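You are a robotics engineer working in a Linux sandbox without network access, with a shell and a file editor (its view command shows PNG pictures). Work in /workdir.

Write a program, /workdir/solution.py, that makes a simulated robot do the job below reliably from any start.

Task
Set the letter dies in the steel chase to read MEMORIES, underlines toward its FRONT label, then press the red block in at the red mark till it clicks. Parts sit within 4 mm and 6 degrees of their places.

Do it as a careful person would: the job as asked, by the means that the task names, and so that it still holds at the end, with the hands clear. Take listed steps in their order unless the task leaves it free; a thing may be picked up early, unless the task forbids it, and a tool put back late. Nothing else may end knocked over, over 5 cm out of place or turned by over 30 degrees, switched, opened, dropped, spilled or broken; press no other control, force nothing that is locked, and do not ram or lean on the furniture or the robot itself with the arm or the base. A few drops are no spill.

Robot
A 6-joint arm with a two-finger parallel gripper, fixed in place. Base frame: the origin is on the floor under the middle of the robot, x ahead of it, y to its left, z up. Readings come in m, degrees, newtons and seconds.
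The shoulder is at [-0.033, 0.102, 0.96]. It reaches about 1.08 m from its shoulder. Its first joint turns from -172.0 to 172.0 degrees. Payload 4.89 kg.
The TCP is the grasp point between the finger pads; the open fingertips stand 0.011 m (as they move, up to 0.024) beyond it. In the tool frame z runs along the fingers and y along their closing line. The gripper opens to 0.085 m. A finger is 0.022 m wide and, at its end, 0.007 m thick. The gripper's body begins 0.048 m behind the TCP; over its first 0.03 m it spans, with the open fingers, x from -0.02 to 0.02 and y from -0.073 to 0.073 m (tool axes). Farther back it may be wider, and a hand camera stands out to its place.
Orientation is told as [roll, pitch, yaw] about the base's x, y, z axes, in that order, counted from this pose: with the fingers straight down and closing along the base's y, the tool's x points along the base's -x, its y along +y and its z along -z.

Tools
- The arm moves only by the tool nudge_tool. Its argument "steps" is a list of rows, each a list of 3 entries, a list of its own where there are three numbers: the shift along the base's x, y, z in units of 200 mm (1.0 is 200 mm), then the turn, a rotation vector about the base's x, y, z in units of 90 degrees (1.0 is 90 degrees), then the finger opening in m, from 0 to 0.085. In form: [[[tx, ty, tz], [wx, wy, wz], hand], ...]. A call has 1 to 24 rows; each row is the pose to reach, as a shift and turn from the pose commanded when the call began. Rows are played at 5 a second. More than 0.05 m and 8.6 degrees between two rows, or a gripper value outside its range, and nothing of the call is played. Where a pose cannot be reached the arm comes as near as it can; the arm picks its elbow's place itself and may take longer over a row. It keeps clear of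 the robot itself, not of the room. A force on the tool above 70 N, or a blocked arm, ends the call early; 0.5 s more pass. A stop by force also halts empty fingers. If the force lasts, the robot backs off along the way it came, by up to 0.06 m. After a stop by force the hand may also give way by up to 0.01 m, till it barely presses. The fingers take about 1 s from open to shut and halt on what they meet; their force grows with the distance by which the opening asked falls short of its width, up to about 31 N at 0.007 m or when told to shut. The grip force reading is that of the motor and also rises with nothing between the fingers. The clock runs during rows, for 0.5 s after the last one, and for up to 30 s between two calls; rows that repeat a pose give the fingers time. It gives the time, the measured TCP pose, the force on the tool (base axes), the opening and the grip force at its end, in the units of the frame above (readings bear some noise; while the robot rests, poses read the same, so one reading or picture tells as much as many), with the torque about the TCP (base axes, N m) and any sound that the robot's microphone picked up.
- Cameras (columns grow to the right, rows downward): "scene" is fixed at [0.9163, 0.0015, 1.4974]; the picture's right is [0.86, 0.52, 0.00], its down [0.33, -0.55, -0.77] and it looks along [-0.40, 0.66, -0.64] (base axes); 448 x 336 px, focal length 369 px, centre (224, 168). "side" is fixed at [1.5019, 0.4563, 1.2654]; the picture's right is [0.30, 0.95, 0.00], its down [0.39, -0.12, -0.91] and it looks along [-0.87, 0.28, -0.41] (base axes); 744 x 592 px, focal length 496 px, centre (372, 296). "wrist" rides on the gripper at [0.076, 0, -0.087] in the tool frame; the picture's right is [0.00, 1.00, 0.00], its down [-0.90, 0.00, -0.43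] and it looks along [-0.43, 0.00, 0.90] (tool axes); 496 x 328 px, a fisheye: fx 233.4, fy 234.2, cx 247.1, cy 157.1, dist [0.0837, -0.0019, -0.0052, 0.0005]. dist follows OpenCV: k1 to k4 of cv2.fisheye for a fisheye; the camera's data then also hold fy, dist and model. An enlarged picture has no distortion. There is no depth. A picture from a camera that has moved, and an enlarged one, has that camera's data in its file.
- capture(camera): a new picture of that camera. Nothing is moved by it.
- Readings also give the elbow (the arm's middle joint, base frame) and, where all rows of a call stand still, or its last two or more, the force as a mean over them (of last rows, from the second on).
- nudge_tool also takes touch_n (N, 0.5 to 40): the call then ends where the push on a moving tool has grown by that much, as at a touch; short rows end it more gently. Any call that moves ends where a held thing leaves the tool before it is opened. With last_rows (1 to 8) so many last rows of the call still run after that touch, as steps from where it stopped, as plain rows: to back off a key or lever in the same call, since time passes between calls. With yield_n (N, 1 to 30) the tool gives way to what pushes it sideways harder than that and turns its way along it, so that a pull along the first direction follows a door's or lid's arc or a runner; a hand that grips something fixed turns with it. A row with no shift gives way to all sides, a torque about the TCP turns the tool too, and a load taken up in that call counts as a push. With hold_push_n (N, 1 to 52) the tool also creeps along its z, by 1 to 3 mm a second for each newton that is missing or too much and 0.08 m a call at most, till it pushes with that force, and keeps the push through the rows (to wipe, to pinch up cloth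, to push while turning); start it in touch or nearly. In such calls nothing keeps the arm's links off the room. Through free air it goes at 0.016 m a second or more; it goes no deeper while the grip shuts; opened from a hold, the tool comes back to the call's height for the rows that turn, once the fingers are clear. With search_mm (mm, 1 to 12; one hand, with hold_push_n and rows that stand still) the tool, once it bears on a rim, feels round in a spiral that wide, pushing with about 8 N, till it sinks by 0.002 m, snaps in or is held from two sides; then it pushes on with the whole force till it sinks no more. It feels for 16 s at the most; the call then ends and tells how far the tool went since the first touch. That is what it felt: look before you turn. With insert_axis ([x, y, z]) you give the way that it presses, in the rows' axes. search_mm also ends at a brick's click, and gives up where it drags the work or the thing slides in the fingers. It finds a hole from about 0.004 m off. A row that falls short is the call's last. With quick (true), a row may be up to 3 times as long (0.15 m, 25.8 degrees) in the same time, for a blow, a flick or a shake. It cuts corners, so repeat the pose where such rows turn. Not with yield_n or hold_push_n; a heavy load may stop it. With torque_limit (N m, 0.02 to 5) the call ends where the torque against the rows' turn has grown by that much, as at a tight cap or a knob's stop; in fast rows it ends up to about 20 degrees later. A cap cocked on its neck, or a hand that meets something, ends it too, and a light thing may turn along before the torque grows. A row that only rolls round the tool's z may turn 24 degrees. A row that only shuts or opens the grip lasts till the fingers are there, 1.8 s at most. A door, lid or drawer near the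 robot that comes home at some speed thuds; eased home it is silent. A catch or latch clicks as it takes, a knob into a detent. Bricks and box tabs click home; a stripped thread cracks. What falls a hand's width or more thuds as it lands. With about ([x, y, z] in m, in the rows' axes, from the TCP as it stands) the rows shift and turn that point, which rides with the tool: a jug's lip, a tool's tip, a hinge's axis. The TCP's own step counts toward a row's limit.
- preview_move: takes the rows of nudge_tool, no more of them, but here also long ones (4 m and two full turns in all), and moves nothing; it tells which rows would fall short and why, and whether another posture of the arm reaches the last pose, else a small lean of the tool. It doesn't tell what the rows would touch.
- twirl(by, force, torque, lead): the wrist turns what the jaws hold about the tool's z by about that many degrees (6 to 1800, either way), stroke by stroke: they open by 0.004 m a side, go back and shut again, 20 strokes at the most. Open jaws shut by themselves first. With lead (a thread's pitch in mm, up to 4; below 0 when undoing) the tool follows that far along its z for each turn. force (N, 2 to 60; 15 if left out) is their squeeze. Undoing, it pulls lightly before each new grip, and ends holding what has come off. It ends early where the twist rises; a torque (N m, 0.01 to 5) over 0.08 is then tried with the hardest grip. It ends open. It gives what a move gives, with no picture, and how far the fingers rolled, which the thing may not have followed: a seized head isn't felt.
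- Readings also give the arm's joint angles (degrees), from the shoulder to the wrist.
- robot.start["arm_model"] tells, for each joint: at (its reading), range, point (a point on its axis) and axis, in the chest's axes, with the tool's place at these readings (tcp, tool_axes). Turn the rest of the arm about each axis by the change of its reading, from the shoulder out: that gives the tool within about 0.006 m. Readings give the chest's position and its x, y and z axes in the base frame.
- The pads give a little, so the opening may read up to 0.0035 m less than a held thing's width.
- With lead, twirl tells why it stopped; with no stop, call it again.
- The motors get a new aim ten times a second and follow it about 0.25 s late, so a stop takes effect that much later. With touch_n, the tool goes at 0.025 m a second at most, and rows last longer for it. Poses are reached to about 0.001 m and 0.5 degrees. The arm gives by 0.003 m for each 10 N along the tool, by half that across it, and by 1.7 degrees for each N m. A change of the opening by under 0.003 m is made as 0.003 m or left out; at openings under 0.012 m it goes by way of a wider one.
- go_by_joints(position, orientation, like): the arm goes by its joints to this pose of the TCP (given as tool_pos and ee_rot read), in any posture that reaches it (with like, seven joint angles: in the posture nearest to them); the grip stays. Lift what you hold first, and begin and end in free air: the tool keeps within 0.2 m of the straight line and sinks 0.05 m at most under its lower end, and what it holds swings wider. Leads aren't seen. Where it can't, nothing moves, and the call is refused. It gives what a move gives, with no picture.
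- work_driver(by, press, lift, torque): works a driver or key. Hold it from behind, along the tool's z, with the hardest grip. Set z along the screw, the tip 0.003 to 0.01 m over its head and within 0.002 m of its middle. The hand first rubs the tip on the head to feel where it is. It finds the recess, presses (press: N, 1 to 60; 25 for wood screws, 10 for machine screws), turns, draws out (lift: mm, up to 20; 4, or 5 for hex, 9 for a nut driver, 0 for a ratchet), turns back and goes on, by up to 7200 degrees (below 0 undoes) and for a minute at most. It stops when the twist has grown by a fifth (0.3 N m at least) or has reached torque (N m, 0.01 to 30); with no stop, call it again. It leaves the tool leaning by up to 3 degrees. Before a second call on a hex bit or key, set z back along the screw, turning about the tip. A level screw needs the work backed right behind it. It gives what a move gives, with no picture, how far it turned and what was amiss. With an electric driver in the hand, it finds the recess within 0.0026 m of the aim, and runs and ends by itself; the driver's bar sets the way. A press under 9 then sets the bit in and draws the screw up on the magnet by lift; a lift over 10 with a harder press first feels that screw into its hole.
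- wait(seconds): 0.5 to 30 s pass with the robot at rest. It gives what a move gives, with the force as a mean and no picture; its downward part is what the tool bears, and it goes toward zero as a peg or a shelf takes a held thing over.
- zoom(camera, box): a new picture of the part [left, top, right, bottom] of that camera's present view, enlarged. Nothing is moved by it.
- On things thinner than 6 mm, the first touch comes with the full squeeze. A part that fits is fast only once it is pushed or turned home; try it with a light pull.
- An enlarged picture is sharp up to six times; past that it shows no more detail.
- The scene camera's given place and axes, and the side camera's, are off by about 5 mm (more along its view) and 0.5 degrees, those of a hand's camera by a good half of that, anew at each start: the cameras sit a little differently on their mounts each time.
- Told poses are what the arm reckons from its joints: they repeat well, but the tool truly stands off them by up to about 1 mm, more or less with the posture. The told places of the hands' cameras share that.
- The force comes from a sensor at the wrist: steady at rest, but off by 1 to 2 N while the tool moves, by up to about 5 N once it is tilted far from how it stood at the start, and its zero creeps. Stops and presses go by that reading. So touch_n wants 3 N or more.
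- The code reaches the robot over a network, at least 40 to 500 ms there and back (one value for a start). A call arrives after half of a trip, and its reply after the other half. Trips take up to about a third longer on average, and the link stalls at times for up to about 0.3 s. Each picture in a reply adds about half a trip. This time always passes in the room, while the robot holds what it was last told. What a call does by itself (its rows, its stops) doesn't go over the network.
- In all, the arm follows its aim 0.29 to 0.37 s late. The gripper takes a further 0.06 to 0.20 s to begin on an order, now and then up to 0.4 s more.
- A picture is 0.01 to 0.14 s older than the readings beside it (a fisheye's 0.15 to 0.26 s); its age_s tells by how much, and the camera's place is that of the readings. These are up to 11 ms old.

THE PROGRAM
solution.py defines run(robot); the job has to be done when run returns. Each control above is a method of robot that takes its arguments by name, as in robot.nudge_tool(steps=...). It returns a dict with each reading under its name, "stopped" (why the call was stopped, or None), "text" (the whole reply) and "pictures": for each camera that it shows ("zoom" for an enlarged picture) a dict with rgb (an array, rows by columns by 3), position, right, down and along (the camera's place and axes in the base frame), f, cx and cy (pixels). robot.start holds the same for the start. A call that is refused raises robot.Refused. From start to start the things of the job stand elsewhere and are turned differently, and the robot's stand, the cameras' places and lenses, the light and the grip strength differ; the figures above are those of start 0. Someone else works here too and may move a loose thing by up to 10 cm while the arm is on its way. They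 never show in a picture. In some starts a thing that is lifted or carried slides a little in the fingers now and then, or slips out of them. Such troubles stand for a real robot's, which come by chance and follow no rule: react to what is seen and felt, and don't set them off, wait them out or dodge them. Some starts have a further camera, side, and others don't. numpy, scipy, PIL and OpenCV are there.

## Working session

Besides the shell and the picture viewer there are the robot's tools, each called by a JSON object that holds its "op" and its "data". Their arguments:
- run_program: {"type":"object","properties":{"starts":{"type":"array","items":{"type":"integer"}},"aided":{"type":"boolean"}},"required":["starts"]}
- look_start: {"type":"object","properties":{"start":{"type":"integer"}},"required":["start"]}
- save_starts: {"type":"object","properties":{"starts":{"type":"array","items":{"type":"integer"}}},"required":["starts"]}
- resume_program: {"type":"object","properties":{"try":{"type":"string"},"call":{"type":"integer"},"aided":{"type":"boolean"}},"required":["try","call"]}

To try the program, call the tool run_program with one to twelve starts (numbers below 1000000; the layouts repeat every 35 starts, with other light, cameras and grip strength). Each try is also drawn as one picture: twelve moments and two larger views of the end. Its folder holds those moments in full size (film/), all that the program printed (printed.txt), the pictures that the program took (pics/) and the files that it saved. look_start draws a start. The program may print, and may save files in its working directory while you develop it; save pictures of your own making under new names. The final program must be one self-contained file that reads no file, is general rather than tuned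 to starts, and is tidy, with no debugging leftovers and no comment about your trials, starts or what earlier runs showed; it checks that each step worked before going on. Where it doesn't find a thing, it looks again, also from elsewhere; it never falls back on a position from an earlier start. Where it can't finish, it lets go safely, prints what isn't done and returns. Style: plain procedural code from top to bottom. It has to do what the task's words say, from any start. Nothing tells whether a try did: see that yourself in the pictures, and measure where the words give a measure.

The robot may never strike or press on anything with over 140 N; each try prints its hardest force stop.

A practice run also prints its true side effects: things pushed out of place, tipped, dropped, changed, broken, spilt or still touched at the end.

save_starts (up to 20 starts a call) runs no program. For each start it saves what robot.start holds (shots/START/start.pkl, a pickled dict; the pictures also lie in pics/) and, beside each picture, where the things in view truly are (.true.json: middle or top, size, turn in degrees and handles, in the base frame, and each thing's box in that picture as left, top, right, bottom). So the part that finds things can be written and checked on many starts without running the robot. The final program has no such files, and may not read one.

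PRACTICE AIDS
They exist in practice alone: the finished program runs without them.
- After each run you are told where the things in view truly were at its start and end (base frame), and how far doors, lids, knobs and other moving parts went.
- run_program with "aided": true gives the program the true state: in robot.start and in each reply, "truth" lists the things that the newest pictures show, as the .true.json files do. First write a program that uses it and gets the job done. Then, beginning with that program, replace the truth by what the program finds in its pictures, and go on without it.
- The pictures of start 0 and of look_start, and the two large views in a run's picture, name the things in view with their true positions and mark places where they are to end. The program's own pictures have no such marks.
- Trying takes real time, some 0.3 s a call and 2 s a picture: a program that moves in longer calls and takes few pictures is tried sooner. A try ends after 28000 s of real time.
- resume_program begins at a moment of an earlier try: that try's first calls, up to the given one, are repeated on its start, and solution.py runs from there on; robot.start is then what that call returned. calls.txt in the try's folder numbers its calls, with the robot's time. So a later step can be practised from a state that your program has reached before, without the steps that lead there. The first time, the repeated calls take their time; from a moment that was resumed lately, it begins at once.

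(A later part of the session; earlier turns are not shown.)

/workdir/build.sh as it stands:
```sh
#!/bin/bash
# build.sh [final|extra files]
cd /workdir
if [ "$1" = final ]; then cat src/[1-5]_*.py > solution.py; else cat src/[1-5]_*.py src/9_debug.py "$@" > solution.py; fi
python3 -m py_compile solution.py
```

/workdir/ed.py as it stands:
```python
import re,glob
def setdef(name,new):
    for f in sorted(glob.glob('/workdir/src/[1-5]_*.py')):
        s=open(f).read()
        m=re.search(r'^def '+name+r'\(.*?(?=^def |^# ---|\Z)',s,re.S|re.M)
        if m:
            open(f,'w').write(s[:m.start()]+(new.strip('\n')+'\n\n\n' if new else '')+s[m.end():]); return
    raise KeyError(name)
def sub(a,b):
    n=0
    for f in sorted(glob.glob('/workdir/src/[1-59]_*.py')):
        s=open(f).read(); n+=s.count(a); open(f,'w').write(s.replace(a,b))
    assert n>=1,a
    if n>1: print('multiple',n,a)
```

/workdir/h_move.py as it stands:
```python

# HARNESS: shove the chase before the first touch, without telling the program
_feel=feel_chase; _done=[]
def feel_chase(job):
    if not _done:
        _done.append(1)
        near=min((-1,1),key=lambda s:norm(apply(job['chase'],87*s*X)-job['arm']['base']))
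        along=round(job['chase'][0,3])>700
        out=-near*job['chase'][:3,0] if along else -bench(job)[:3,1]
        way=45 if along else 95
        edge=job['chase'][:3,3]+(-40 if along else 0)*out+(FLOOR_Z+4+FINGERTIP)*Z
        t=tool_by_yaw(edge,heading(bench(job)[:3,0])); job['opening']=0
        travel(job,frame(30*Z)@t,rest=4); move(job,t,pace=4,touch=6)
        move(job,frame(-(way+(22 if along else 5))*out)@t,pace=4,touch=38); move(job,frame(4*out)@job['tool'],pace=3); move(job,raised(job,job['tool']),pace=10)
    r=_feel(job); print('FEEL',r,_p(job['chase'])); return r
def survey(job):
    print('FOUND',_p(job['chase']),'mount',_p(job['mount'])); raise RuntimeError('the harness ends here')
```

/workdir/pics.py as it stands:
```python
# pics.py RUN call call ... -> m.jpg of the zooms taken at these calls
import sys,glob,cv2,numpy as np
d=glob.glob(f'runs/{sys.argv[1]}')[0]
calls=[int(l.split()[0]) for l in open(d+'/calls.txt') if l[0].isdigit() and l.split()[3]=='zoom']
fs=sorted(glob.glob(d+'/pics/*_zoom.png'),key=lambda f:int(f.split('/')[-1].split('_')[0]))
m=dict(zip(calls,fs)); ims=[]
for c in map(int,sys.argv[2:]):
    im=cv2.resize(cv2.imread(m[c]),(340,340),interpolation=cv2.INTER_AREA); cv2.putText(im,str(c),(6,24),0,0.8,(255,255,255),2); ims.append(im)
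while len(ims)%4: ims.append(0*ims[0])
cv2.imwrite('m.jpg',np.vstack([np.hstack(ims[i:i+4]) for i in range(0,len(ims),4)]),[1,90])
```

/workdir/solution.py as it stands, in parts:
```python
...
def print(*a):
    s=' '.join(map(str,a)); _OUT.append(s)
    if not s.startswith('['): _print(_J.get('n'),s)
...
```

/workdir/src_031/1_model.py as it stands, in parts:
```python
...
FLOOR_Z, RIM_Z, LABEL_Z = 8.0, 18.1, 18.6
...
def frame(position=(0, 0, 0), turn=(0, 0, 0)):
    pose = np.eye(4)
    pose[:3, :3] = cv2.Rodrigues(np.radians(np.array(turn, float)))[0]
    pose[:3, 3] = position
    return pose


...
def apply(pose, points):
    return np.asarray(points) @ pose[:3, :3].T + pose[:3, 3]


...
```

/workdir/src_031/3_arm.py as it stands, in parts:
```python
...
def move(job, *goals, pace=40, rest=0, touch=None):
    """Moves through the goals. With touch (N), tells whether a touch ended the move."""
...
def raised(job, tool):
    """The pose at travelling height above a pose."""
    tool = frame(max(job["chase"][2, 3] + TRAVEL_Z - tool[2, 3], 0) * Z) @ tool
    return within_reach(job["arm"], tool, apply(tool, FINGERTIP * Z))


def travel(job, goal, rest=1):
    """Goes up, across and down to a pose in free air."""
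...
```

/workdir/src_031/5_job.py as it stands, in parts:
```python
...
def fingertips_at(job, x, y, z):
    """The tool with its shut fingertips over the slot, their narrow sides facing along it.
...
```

{"op": "run_program", "data": {"starts": [8,17,29,31], "aided": true}}

```text
start 8: the program ran to its end; ended at 106 s after 41 calls; force stops 0; side effects: none; picture: runs/032_start8/film.png
truly, at the start (base frame, m): steel chase middle [0.567, 0.596, 0.769], turned -56.0 degrees; letter die middle [0.546, 0.423, 0.773], turned -28.0 degrees; letter die middle [0.442, 0.579, 0.773], turned 140.0 degrees; letter die middle [0.439, 0.673, 0.773], turned -58.0 degrees; letter die middle [0.525, 0.462, 0.773], turned 56.0 degrees; letter die middle [0.337, 0.591, 0.773], turned -82.0 degrees; letter die middle [0.706, 0.478, 0.773], turned -71.0 degrees; letter die middle [0.483, 0.429, 0.773], turned 151.0 degrees; letter die middle [0.403, 0.607, 0.773], turned -15.0 degrees; locking block middle [0.587, 0.459, 0.773], turned -52.0 degrees
truly, at the end (base frame, m): steel chase middle [0.646, 0.649, 0.769], turned -57.0 degrees; letter die middle [0.546, 0.423, 0.773], turned -28.0 degrees; letter die middle [0.442, 0.579, 0.773], turned 140.0 degrees; letter die middle [0.439, 0.673, 0.773], turned -58.0 degrees; letter die middle [0.525, 0.462, 0.773], turned 56.0 degrees; letter die middle [0.337, 0.591, 0.773], turned -82.0 degrees; letter die middle [0.706, 0.478, 0.773], turned -71.0 degrees; letter die middle [0.483, 0.429, 0.773], turned 151.0 degrees; letter die middle [0.403, 0.607, 0.773], turned -15.0 degrees; locking block middle [0.587, 0.459, 0.773], turned -52.0 degrees; card tag middle [0.74, 0.836, 0.761], turned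 -41.0 degrees; card tag middle [0.801, 0.793, 0.761], turned -36.0 degrees; card tag middle [0.683, 0.887, 0.761], turned -35.0 degrees; large tulle bow middle [0.946, 0.526, 0.956], its own corners [[0.986, 0.483, 0.947], [0.936, 0.532, 0.978], [0.921, 0.541, 0.924], [0.908, 0.564, 0.932]], 33% lying open; large tulle bow knot middle [0.955, 0.53, 0.954], turned to 0.0 degrees (shut 0.0, open 188.0); tulle piece middle [0.598, 0.967, 0.763], its own corners [[0.527, 0.964, 0.76], [0.616, 0.904, 0.76], [0.667, 0.968, 0.76], [0.578, 1.028, 0.76]], 100% lying open
truly, parts that move: album cover turns from 0 (shut) to 255 (open) degrees: 24.8 at the start, 24.8 to 24.8 on the way, 24.8 at the end; striped album page turns from 0 (shut) to 255 (open) degrees: 9.3 at the start, 9.3 to 9.3 on the way, 9.3 at the end; flowered album page turns from 0 (shut) to 255 (open) degrees: 9.6 at the start, 9.6 to 9.6 on the way, 9.6 at the end; large tulle bow knot turns from 0 (shut) to 188 (open) degrees: 0 at the start, 0 to 0 on the way, 0 at the end
26 FEEL False [566.7, 595.8, 761.0] [0.0, 0.0, -56.5]
39 FEEL True [645.6, 648.5, 761.4] [0.0, 0.0, -56.8]
41 FOUND [645.6, 648.5, 761.4] [0.0, 0.0, -56.8] mount [0.6, 0.1, -5.9] [-0.1, 0.1, 0.3]
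41 Not done: no die is set, as the harness ends here.

start 17: the program ran to its end; ended at 102 s after 44 calls; force stops 0; side effects: none; picture: runs/032_start17/film.png
truly, at the start (base frame, m): steel chase middle [0.641, 0.555, 0.769], turned -40.0 degrees; letter die middle [0.682, 0.371, 0.773], turned -32.0 degrees; letter die middle [0.59, 0.503, 0.773], turned -48.0 degrees; letter die middle [0.478, 0.475, 0.773], turned -44.0 degrees; letter die middle [0.621, 0.469, 0.773], turned -103.0 degrees; letter die middle [0.497, 0.597, 0.773], turned -77.0 degrees; letter die middle [0.646, 0.431, 0.773], turned -155.0 degrees; letter die middle [0.713, 0.421, 0.773], turned 160.0 degrees; letter die middle [0.53, 0.63, 0.773], turned -26.0 degrees; locking block middle [0.648, 0.334, 0.768], turned -82.0 degrees
truly, at the end (base frame, m): steel chase middle [0.703, 0.627, 0.769], turned -40.0 degrees; letter die middle [0.682, 0.371, 0.773], turned -32.0 degrees; letter die middle [0.59, 0.503, 0.773], turned -48.0 degrees; letter die middle [0.478, 0.475, 0.773], turned -44.0 degrees; letter die middle [0.621, 0.469, 0.773], turned -103.0 degrees; letter die middle [0.497, 0.597, 0.773], turned -77.0 degrees; letter die middle [0.646, 0.431, 0.773], turned -155.0 degrees; letter die middle [0.713, 0.421, 0.773], turned 160.0 degrees; letter die middle [0.53, 0.63, 0.773], turned -26.0 degrees; locking block middle [0.648, 0.334, 0.768], turned -82.0 degrees; card tag middle [0.906, 0.718, 0.761], turned -50.0 degrees; card tag middle [0.859, 0.778, 0.761], turned -44.0 degrees; card tag middle [0.96, 0.666, 0.761], turned -45.0 degrees; tulle piece middle [0.787, 0.87, 0.763], its own corners [[0.716, 0.878, 0.76], [0.795,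 0.805, 0.76], [0.856, 0.86, 0.76], [0.777, 0.934, 0.76]], 100% lying open; window frame middle [0.503, 0.857, 0.761], turned -51.0 degrees; window backing middle [0.582, 0.93, 0.761], turned -46.0 degrees
29 FEEL False [642.4, 554.0, 762.1] [0.0, 0.0, -40.1]
42 FEEL True [703.8, 626.3, 761.5] [0.0, 0.0, -40.2]
44 FOUND [703.8, 626.4, 761.5] [0.0, 0.0, -40.1] mount [0.2, -1.0, -5.8] [-0.1, 0.1, -0.0]
44 Not done: no die is set, as the harness ends here.

start 29: the program ran to its end; ended at 81 s after 38 calls; force stops 0; side effects: none; picture: runs/032_start29/film.png
truly, at the start (base frame, m): steel chase middle [0.722, 0.469, 0.769], turned 146.0 degrees; letter die middle [0.678, 0.244, 0.773], turned -99.0 degrees; letter die middle [0.622, 0.436, 0.773], turned 99.0 degrees; letter die middle [0.497, 0.513, 0.773], turned -66.0 degrees; letter die middle [0.638, 0.361, 0.773], turned 10.0 degrees; letter die middle [0.59, 0.408, 0.773], turned -80.0 degrees; letter die middle [0.612, 0.267, 0.773], turned -128.0 degrees; letter die middle [0.718, 0.302, 0.773], turned 136.0 degrees; letter die middle [0.598, 0.599, 0.773], turned -41.0 degrees; locking block middle [0.795, 0.281, 0.768], turned 84.0 degrees
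truly, at the end (base frame, m): steel chase middle [0.688, 0.492, 0.769], turned 145.0 degrees; letter die middle [0.678, 0.244, 0.773], turned -99.0 degrees; letter die middle [0.622, 0.436, 0.773], turned 99.0 degrees; letter die middle [0.497, 0.513, 0.773], turned -66.0 degrees; letter die middle [0.638, 0.361, 0.773], turned 10.0 degrees; letter die middle [0.59, 0.408, 0.773], turned -80.0 degrees; letter die middle [0.612, 0.267, 0.773], turned -128.0 degrees; letter die middle [0.718, 0.302, 0.773], turned 136.0 degrees; letter die middle [0.598, 0.599, 0.773], turned -41.0 degrees; locking block middle [0.795, 0.281, 0.768], turned 84.0 degrees; card tag middle [0.948, 0.644, 0.761], turned -50.0 degrees; card tag middle [0.901, 0.704, 0.761], turned -44.0 degrees; card tag middle [1.001, 0.59, 0.761], turned -45.0 degrees; window frame middle [0.546, 0.787, 0.761], turned -51.0 degrees; tulle piece middle [0.83, 0.796, 0.763], its own corners [[0.76, 0.806, 0.76], [0.838, 0.732, 0.76], [0.899, 0.786, 0.76], [0.821, 0.86, 0.76]], 100% lying open; window backing middle [0.627, 0.859, 0.761], turned -46.0 degrees
19 FEEL True [722.7, 469.5, 753.9] [0.0, 0.0, 145.6]
36 FEEL True [688.0, 492.2, 760.9] [0.0, 0.0, 145.4]
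38 FOUND [688.0, 492.2, 760.9] [0.0, 0.0, 145.6] mount [-1.4, 1.3, -9.2] [0.2, 0.1, -0.2]
38 Not done: no die is set, as the harness ends here.

start 31: the program ran to its end; ended at 84 s after 38 calls; force stops 0; side effects: none; picture: runs/032_start31/film.png
truly, at the start (base frame, m): steel chase middle [0.761, 0.425, 0.769], turned -46.0 degrees; letter die middle [0.859, 0.256, 0.773], turned 147.0 degrees; letter die middle [0.673, 0.516, 0.773], turned -74.0 degrees; letter die middle [0.523, 0.39, 0.773], turned -83.0 degrees; letter die middle [0.71, 0.382, 0.773], turned 15.0 degrees; letter die middle [0.648, 0.413, 0.773], turned 98.0 degrees; letter die middle [0.746, 0.31, 0.773], turned -157.0 degrees; letter die middle [0.592, 0.371, 0.773], turned -36.0 degrees; letter die middle [0.604, 0.594, 0.773], turned -115.0 degrees; locking block middle [0.798, 0.228, 0.773], turned -25.0 degrees
truly, at the end (base frame, m): steel chase middle [0.733, 0.454, 0.769], turned -46.0 degrees; letter die middle [0.859, 0.256, 0.773], turned 147.0 degrees; letter die middle [0.659, 0.527, 0.773], turned -50.0 degrees; letter die middle [0.523, 0.39, 0.773], turned -83.0 degrees; letter die middle [0.71, 0.382, 0.773], turned 15.0 degrees; letter die middle [0.648, 0.413, 0.773], turned 98.0 degrees; letter die middle [0.746, 0.31, 0.773], turned -157.0 degrees; letter die middle [0.592, 0.371, 0.773], turned -36.0 degrees; letter die middle [0.604, 0.594, 0.773], turned -115.0 degrees; locking block middle [0.798, 0.228, 0.773], turned -25.0 degrees; card tag middle [0.962, 0.624, 0.761], turned -48.0 degrees; card tag middle [0.913, 0.682, 0.761], turned -42.0 degrees; card tag middle [1.017, 0.573, 0.761], turned -43.0 degrees; window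 frame middle [0.555, 0.752, 0.761], turned -49.0 degrees; tulle piece middle [0.839, 0.772, 0.763], its own corners [[0.768, 0.779, 0.76], [0.848, 0.708, 0.76], [0.908, 0.764, 0.76], [0.827, 0.836, 0.76]], 100% lying open; large tulle bow middle [1.127, 0.29, 0.956], its own corners [[1.16, 0.242, 0.947], [1.117, 0.298, 0.978], [1.104, 0.308, 0.924], [1.094, 0.332, 0.932]], 33% lying open
19 FEEL True [761.3, 424.5, 753.8] [0.0, 0.0, -46.1]
36 FEEL True [732.7, 453.5, 769.0] [0.0, 0.0, -46.1]
38 FOUND [733.1, 453.2, 769.0] [0.0, 0.0, -47.7] mount [3.2, 1.9, -9.5] [-0.5, -0.3, 1.8]
38 Not done: no die is set, as the harness ends here.
```

```bash
cd /workdir && grep -h -E "fit_mount|feel_chase" runs/032_start31/log.txt runs/032_start29/log.txt | cut -c1-140; echo; grep -h "fit_mount" runs/029_*/log.txt runs/030_*/log.txt | awk '{printf "%s %s | ", $12, $16} NR%2==0{print ""}'; python3 pics.py 032_start31 30 32 38
```

```text
[11 22.6s] fit_mount [2.4, 2.1, -3.0] [0.2, -0.0, 0.2] [761.3, 424.5, 762.0] [0.0, 0.0, -46.1] 0.98 cpu 0.1
[19 43.7s] feel_chase True [761.3, 424.5, 753.8] [0.0, 0.0, -46.1] cpu 0.0
[33 72.2s] fit_mount [2.3, 0.1, -1.9] [-0.2, 0.0, 0.2] [732.7, 453.5, 760.8] [0.0, 0.0, -46.1] 0.94 cpu 0.1
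[36 79.8s] feel_chase True [732.7, 453.5, 769.0] [0.0, 0.0, -46.1] cpu 0.0
[38 83.8s] fit_mount [3.2, 1.9, -9.5] [-0.5, -0.3, 1.8] [733.1, 453.2, 769.0] [0.0, 0.0, -47.7] 0.75 cpu 0.1
[11 22.1s] fit_mount [-1.7, 2.1, -9.3] [0.4, 0.2, -0.1] [722.7, 469.5, 760.9] [0.0, 0.0, 145.6] 0.98 cpu 0.1
[19 42.3s] feel_chase True [722.7, 469.5, 753.9] [0.0, 0.0, 145.6] cpu 0.0
[33 68.9s] fit_mount [-1.3, 2.1, -10.1] [0.3, 0.1, -0.0] [688.0, 492.2, 761.9] [0.0, 0.0, 145.4] 0.93 cpu 0.1
[36 77.3s] feel_chase True [688.0, 492.2, 760.9] [0.0, 0.0, 145.4] cpu 0.0
[38 81.0s] fit_mount [-1.4, 1.3, -9.2] [0.2, 0.1, -0.2] [688.0, 492.2, 760.9] [0.0, 0.0, 145.6] 0.92 cpu 0.1

761.8] 0.97 | 760.7] 0.97 | 
763.2] 0.99 | 760.1] 0.97 | 
761.5] 0.98 | 760.8] 0.98 | 
761.2] 0.99 | 760.8] 0.98 | 
758.5] 0.94 | 760.9] 0.89 | 
760.0] 0.98 | 760.4] 0.98 | 
762.4] 0.99 | 761.2] 0.98 | 
760.1] 0.97 | 759.4] 0.97 | 
759.8] 0.95 | 759.8] 0.95 | 
760.9] 0.95 | 760.5] 0.95 | 
761.5] 0.95 | 760.8] 0.96 | 
760.4] 0.97 | 759.9] 0.97 | Traceback (most recent call last):
  File "/workdir/pics.py", line 8, in <module>
    im=cv2.resize(cv2.imread(m[c]),(340,340),interpolation=cv2.INTER_AREA); cv2.putText(im,str(c),(6,24),0,0.8,(255,255,255),2); ims.append(im)
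                             ~^^^
KeyError: 30
```

```bash
cd /workdir && python3 - <<'EOF'
from ed import *
setdef('feel_chase', '''
def feel_chase(job):
    """Corrects the chase's height by a light touch on its rim; tells whether that is there."""
    near = min((-1, 1), key=lambda end: norm(apply(job["chase"], end * X) - job["arm"]["base"]))
    job["opening"] = 0
    for x, y in ((81 * near, -7), (40 * near, -27), (40 * near, 14)):
        travel(job, fingertips_at(job, x, y, RIM_Z + 22), rest=3)
        touched = move(job, fingertips_at(job, x, y, RIM_Z - 12), pace=2, touch=5)
        error = (job["tool"] - fingertips_at(job, x, y, RIM_Z))[2, 3]
        move(job, raised(job, job["tool"]), pace=15)
        if touched and abs(error) < 7:
            job["chase"] = frame(error * Z) @ job["chase"]
            return True
    return False
''')
EOF
./build.sh h_move.py
```

```text
(no output)
```

{"op": "run_program", "data": {"starts": [31,17], "aided": true}}

```text
start 31: the program ran to its end; ended at 91 s after 41 calls; force stops 0; side effects: none; picture: runs/033_start31/film.png
truly, at the start (base frame, m): steel chase middle [0.761, 0.425, 0.769], turned -46.0 degrees; letter die middle [0.859, 0.256, 0.773], turned 147.0 degrees; letter die middle [0.673, 0.516, 0.773], turned -74.0 degrees; letter die middle [0.523, 0.39, 0.773], turned -83.0 degrees; letter die middle [0.71, 0.382, 0.773], turned 15.0 degrees; letter die middle [0.648, 0.413, 0.773], turned 98.0 degrees; letter die middle [0.746, 0.31, 0.773], turned -157.0 degrees; letter die middle [0.592, 0.371, 0.773], turned -36.0 degrees; letter die middle [0.604, 0.594, 0.773], turned -115.0 degrees; locking block middle [0.798, 0.228, 0.773], turned -25.0 degrees
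truly, at the end (base frame, m): steel chase middle [0.732, 0.454, 0.769], turned -46.0 degrees; letter die middle [0.859, 0.256, 0.773], turned 147.0 degrees; letter die middle [0.658, 0.527, 0.773], turned -52.0 degrees; letter die middle [0.523, 0.39, 0.773], turned -83.0 degrees; letter die middle [0.71, 0.382, 0.773], turned 15.0 degrees; letter die middle [0.648, 0.413, 0.773], turned 98.0 degrees; letter die middle [0.746, 0.31, 0.773], turned -157.0 degrees; letter die middle [0.592, 0.371, 0.773], turned -36.0 degrees; letter die middle [0.604, 0.594, 0.773], turned -115.0 degrees; locking block middle [0.798, 0.228, 0.773], turned -25.0 degrees; card tag middle [0.962, 0.624, 0.761], turned -48.0 degrees; card tag middle [0.913, 0.682, 0.761], turned -42.0 degrees; card tag middle [1.017, 0.573, 0.761], turned -43.0 degrees; window frame middle [0.555, 0.752, 0.761], turned -49.0 degrees; tulle piece middle [0.839, 0.772, 0.763], its own corners [[0.768, 0.779, 0.76], [0.848, 0.708, 0.76], [0.908, 0.764, 0.76], [0.827, 0.836, 0.76]], 100% lying open; large tulle bow middle [1.127, 0.29, 0.956], its own corners [[1.16, 0.242, 0.947], [1.117, 0.298, 0.978], [1.104, 0.308, 0.924], [1.094, 0.332, 0.932]], 33% lying open
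22 FEEL True [761.3, 424.5, 761.3] [0.0, 0.0, -45.9]
39 FEEL True [732.4, 453.7, 761.3] [0.0, 0.0, -46.4]
41 FOUND [732.4, 453.7, 761.3] [0.0, 0.0, -46.4] mount [2.5, 1.0, -2.4] [-0.0, -0.1, 0.3]
41 Not done: no die is set, as the harness ends here.

start 17: the program ran to its end; ended at 100 s after 44 calls; force stops 0; side effects: none; picture: runs/033_start17/film.png
truly, at the start (base frame, m): steel chase middle [0.641, 0.555, 0.769], turned -40.0 degrees; letter die middle [0.682, 0.371, 0.773], turned -32.0 degrees; letter die middle [0.59, 0.503, 0.773], turned -48.0 degrees; letter die middle [0.478, 0.475, 0.773], turned -44.0 degrees; letter die middle [0.621, 0.469, 0.773], turned -103.0 degrees; letter die middle [0.497, 0.597, 0.773], turned -77.0 degrees; letter die middle [0.646, 0.431, 0.773], turned -155.0 degrees; letter die middle [0.713, 0.421, 0.773], turned 160.0 degrees; letter die middle [0.53, 0.63, 0.773], turned -26.0 degrees; locking block middle [0.648, 0.334, 0.768], turned -82.0 degrees
truly, at the end (base frame, m): steel chase middle [0.701, 0.627, 0.769], turned -40.0 degrees; letter die middle [0.682, 0.371, 0.773], turned -32.0 degrees; letter die middle [0.59, 0.503, 0.773], turned -48.0 degrees; letter die middle [0.478, 0.475, 0.773], turned -44.0 degrees; letter die middle [0.621, 0.469, 0.773], turned -103.0 degrees; letter die middle [0.497, 0.597, 0.773], turned -77.0 degrees; letter die middle [0.646, 0.431, 0.773], turned -155.0 degrees; letter die middle [0.713, 0.421, 0.773], turned 160.0 degrees; letter die middle [0.53, 0.63, 0.773], turned -26.0 degrees; locking block middle [0.648, 0.334, 0.768], turned -82.0 degrees; card tag middle [0.906, 0.718, 0.761], turned -50.0 degrees; card tag middle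 [0.859, 0.778, 0.761], turned -44.0 degrees; card tag middle [0.96, 0.666, 0.761], turned -45.0 degrees; tulle piece middle [0.787, 0.87, 0.763], its own corners [[0.716, 0.878, 0.76], [0.795, 0.805, 0.76], [0.856, 0.86, 0.76], [0.777, 0.934, 0.76]], 100% lying open; window frame middle [0.503, 0.857, 0.761], turned -51.0 degrees; window backing middle [0.582, 0.93, 0.761], turned -46.0 degrees
29 FEEL False [642.4, 554.2, 761.6] [0.0, 0.0, -40.0]
42 FEEL True [702.5, 625.7, 761.5] [0.0, 0.0, -40.2]
44 FOUND [702.5, 625.8, 761.5] [0.0, 0.0, -40.1] mount [-0.1, -1.1, -5.7] [-0.1, 0.1, -0.0]
44 Not done: no die is set, as the harness ends here.
```

```bash
cd /workdir && ./build.sh final && awk 'length>100{print FILENAME": "FNR}' solution.py; grep -n -i -E "debug|harness|truth|open\(|pickle|start [0-9]|run [0-9]" solution.py; wc -l solution.py
python3 - <<'EOF'
import ast,re
s=open('/workdir/solution.py').read()
t=ast.parse(s)
names=[n.name for n in t.body if isinstance(n,ast.FunctionDef)]
for n in t.body:
    if isinstance(n,ast.Assign):
        for x in ast.walk(n.targets[0]):
            if isinstance(x,ast.Name): names.append(x.id)
print([n for n in names if len(re.findall(r'\b'+n+r'\b',s))<2], '\n\n\n\n' in s)
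for f in ast.walk(t):
    if isinstance(f,ast.FunctionDef):
        st={x.id for x in ast.walk(f) if isinstance(x,ast.Name) and isinstance(x.ctx,ast.Store)}|{a.arg for a in f.args.args}
        ld={x.id for x in ast.walk(f) if isinstance(x,ast.Name) and isinstance(x.ctx,ast.Load)}
        u=st-ld-{'_'}
        if u: print(f.name,u)
print([3675+35*k+l for k,l in enumerate([14,11,5,10,13,16,19,23,28,29,32,34])])
EOF
cp solution.py final_034.py; cp -r src src_034
```

```text
1574 solution.py
['run'] False
[3689, 3721, 3750, 3790, 3828, 3866, 3904, 3943, 3983, 4019, 4057, 4094]
```

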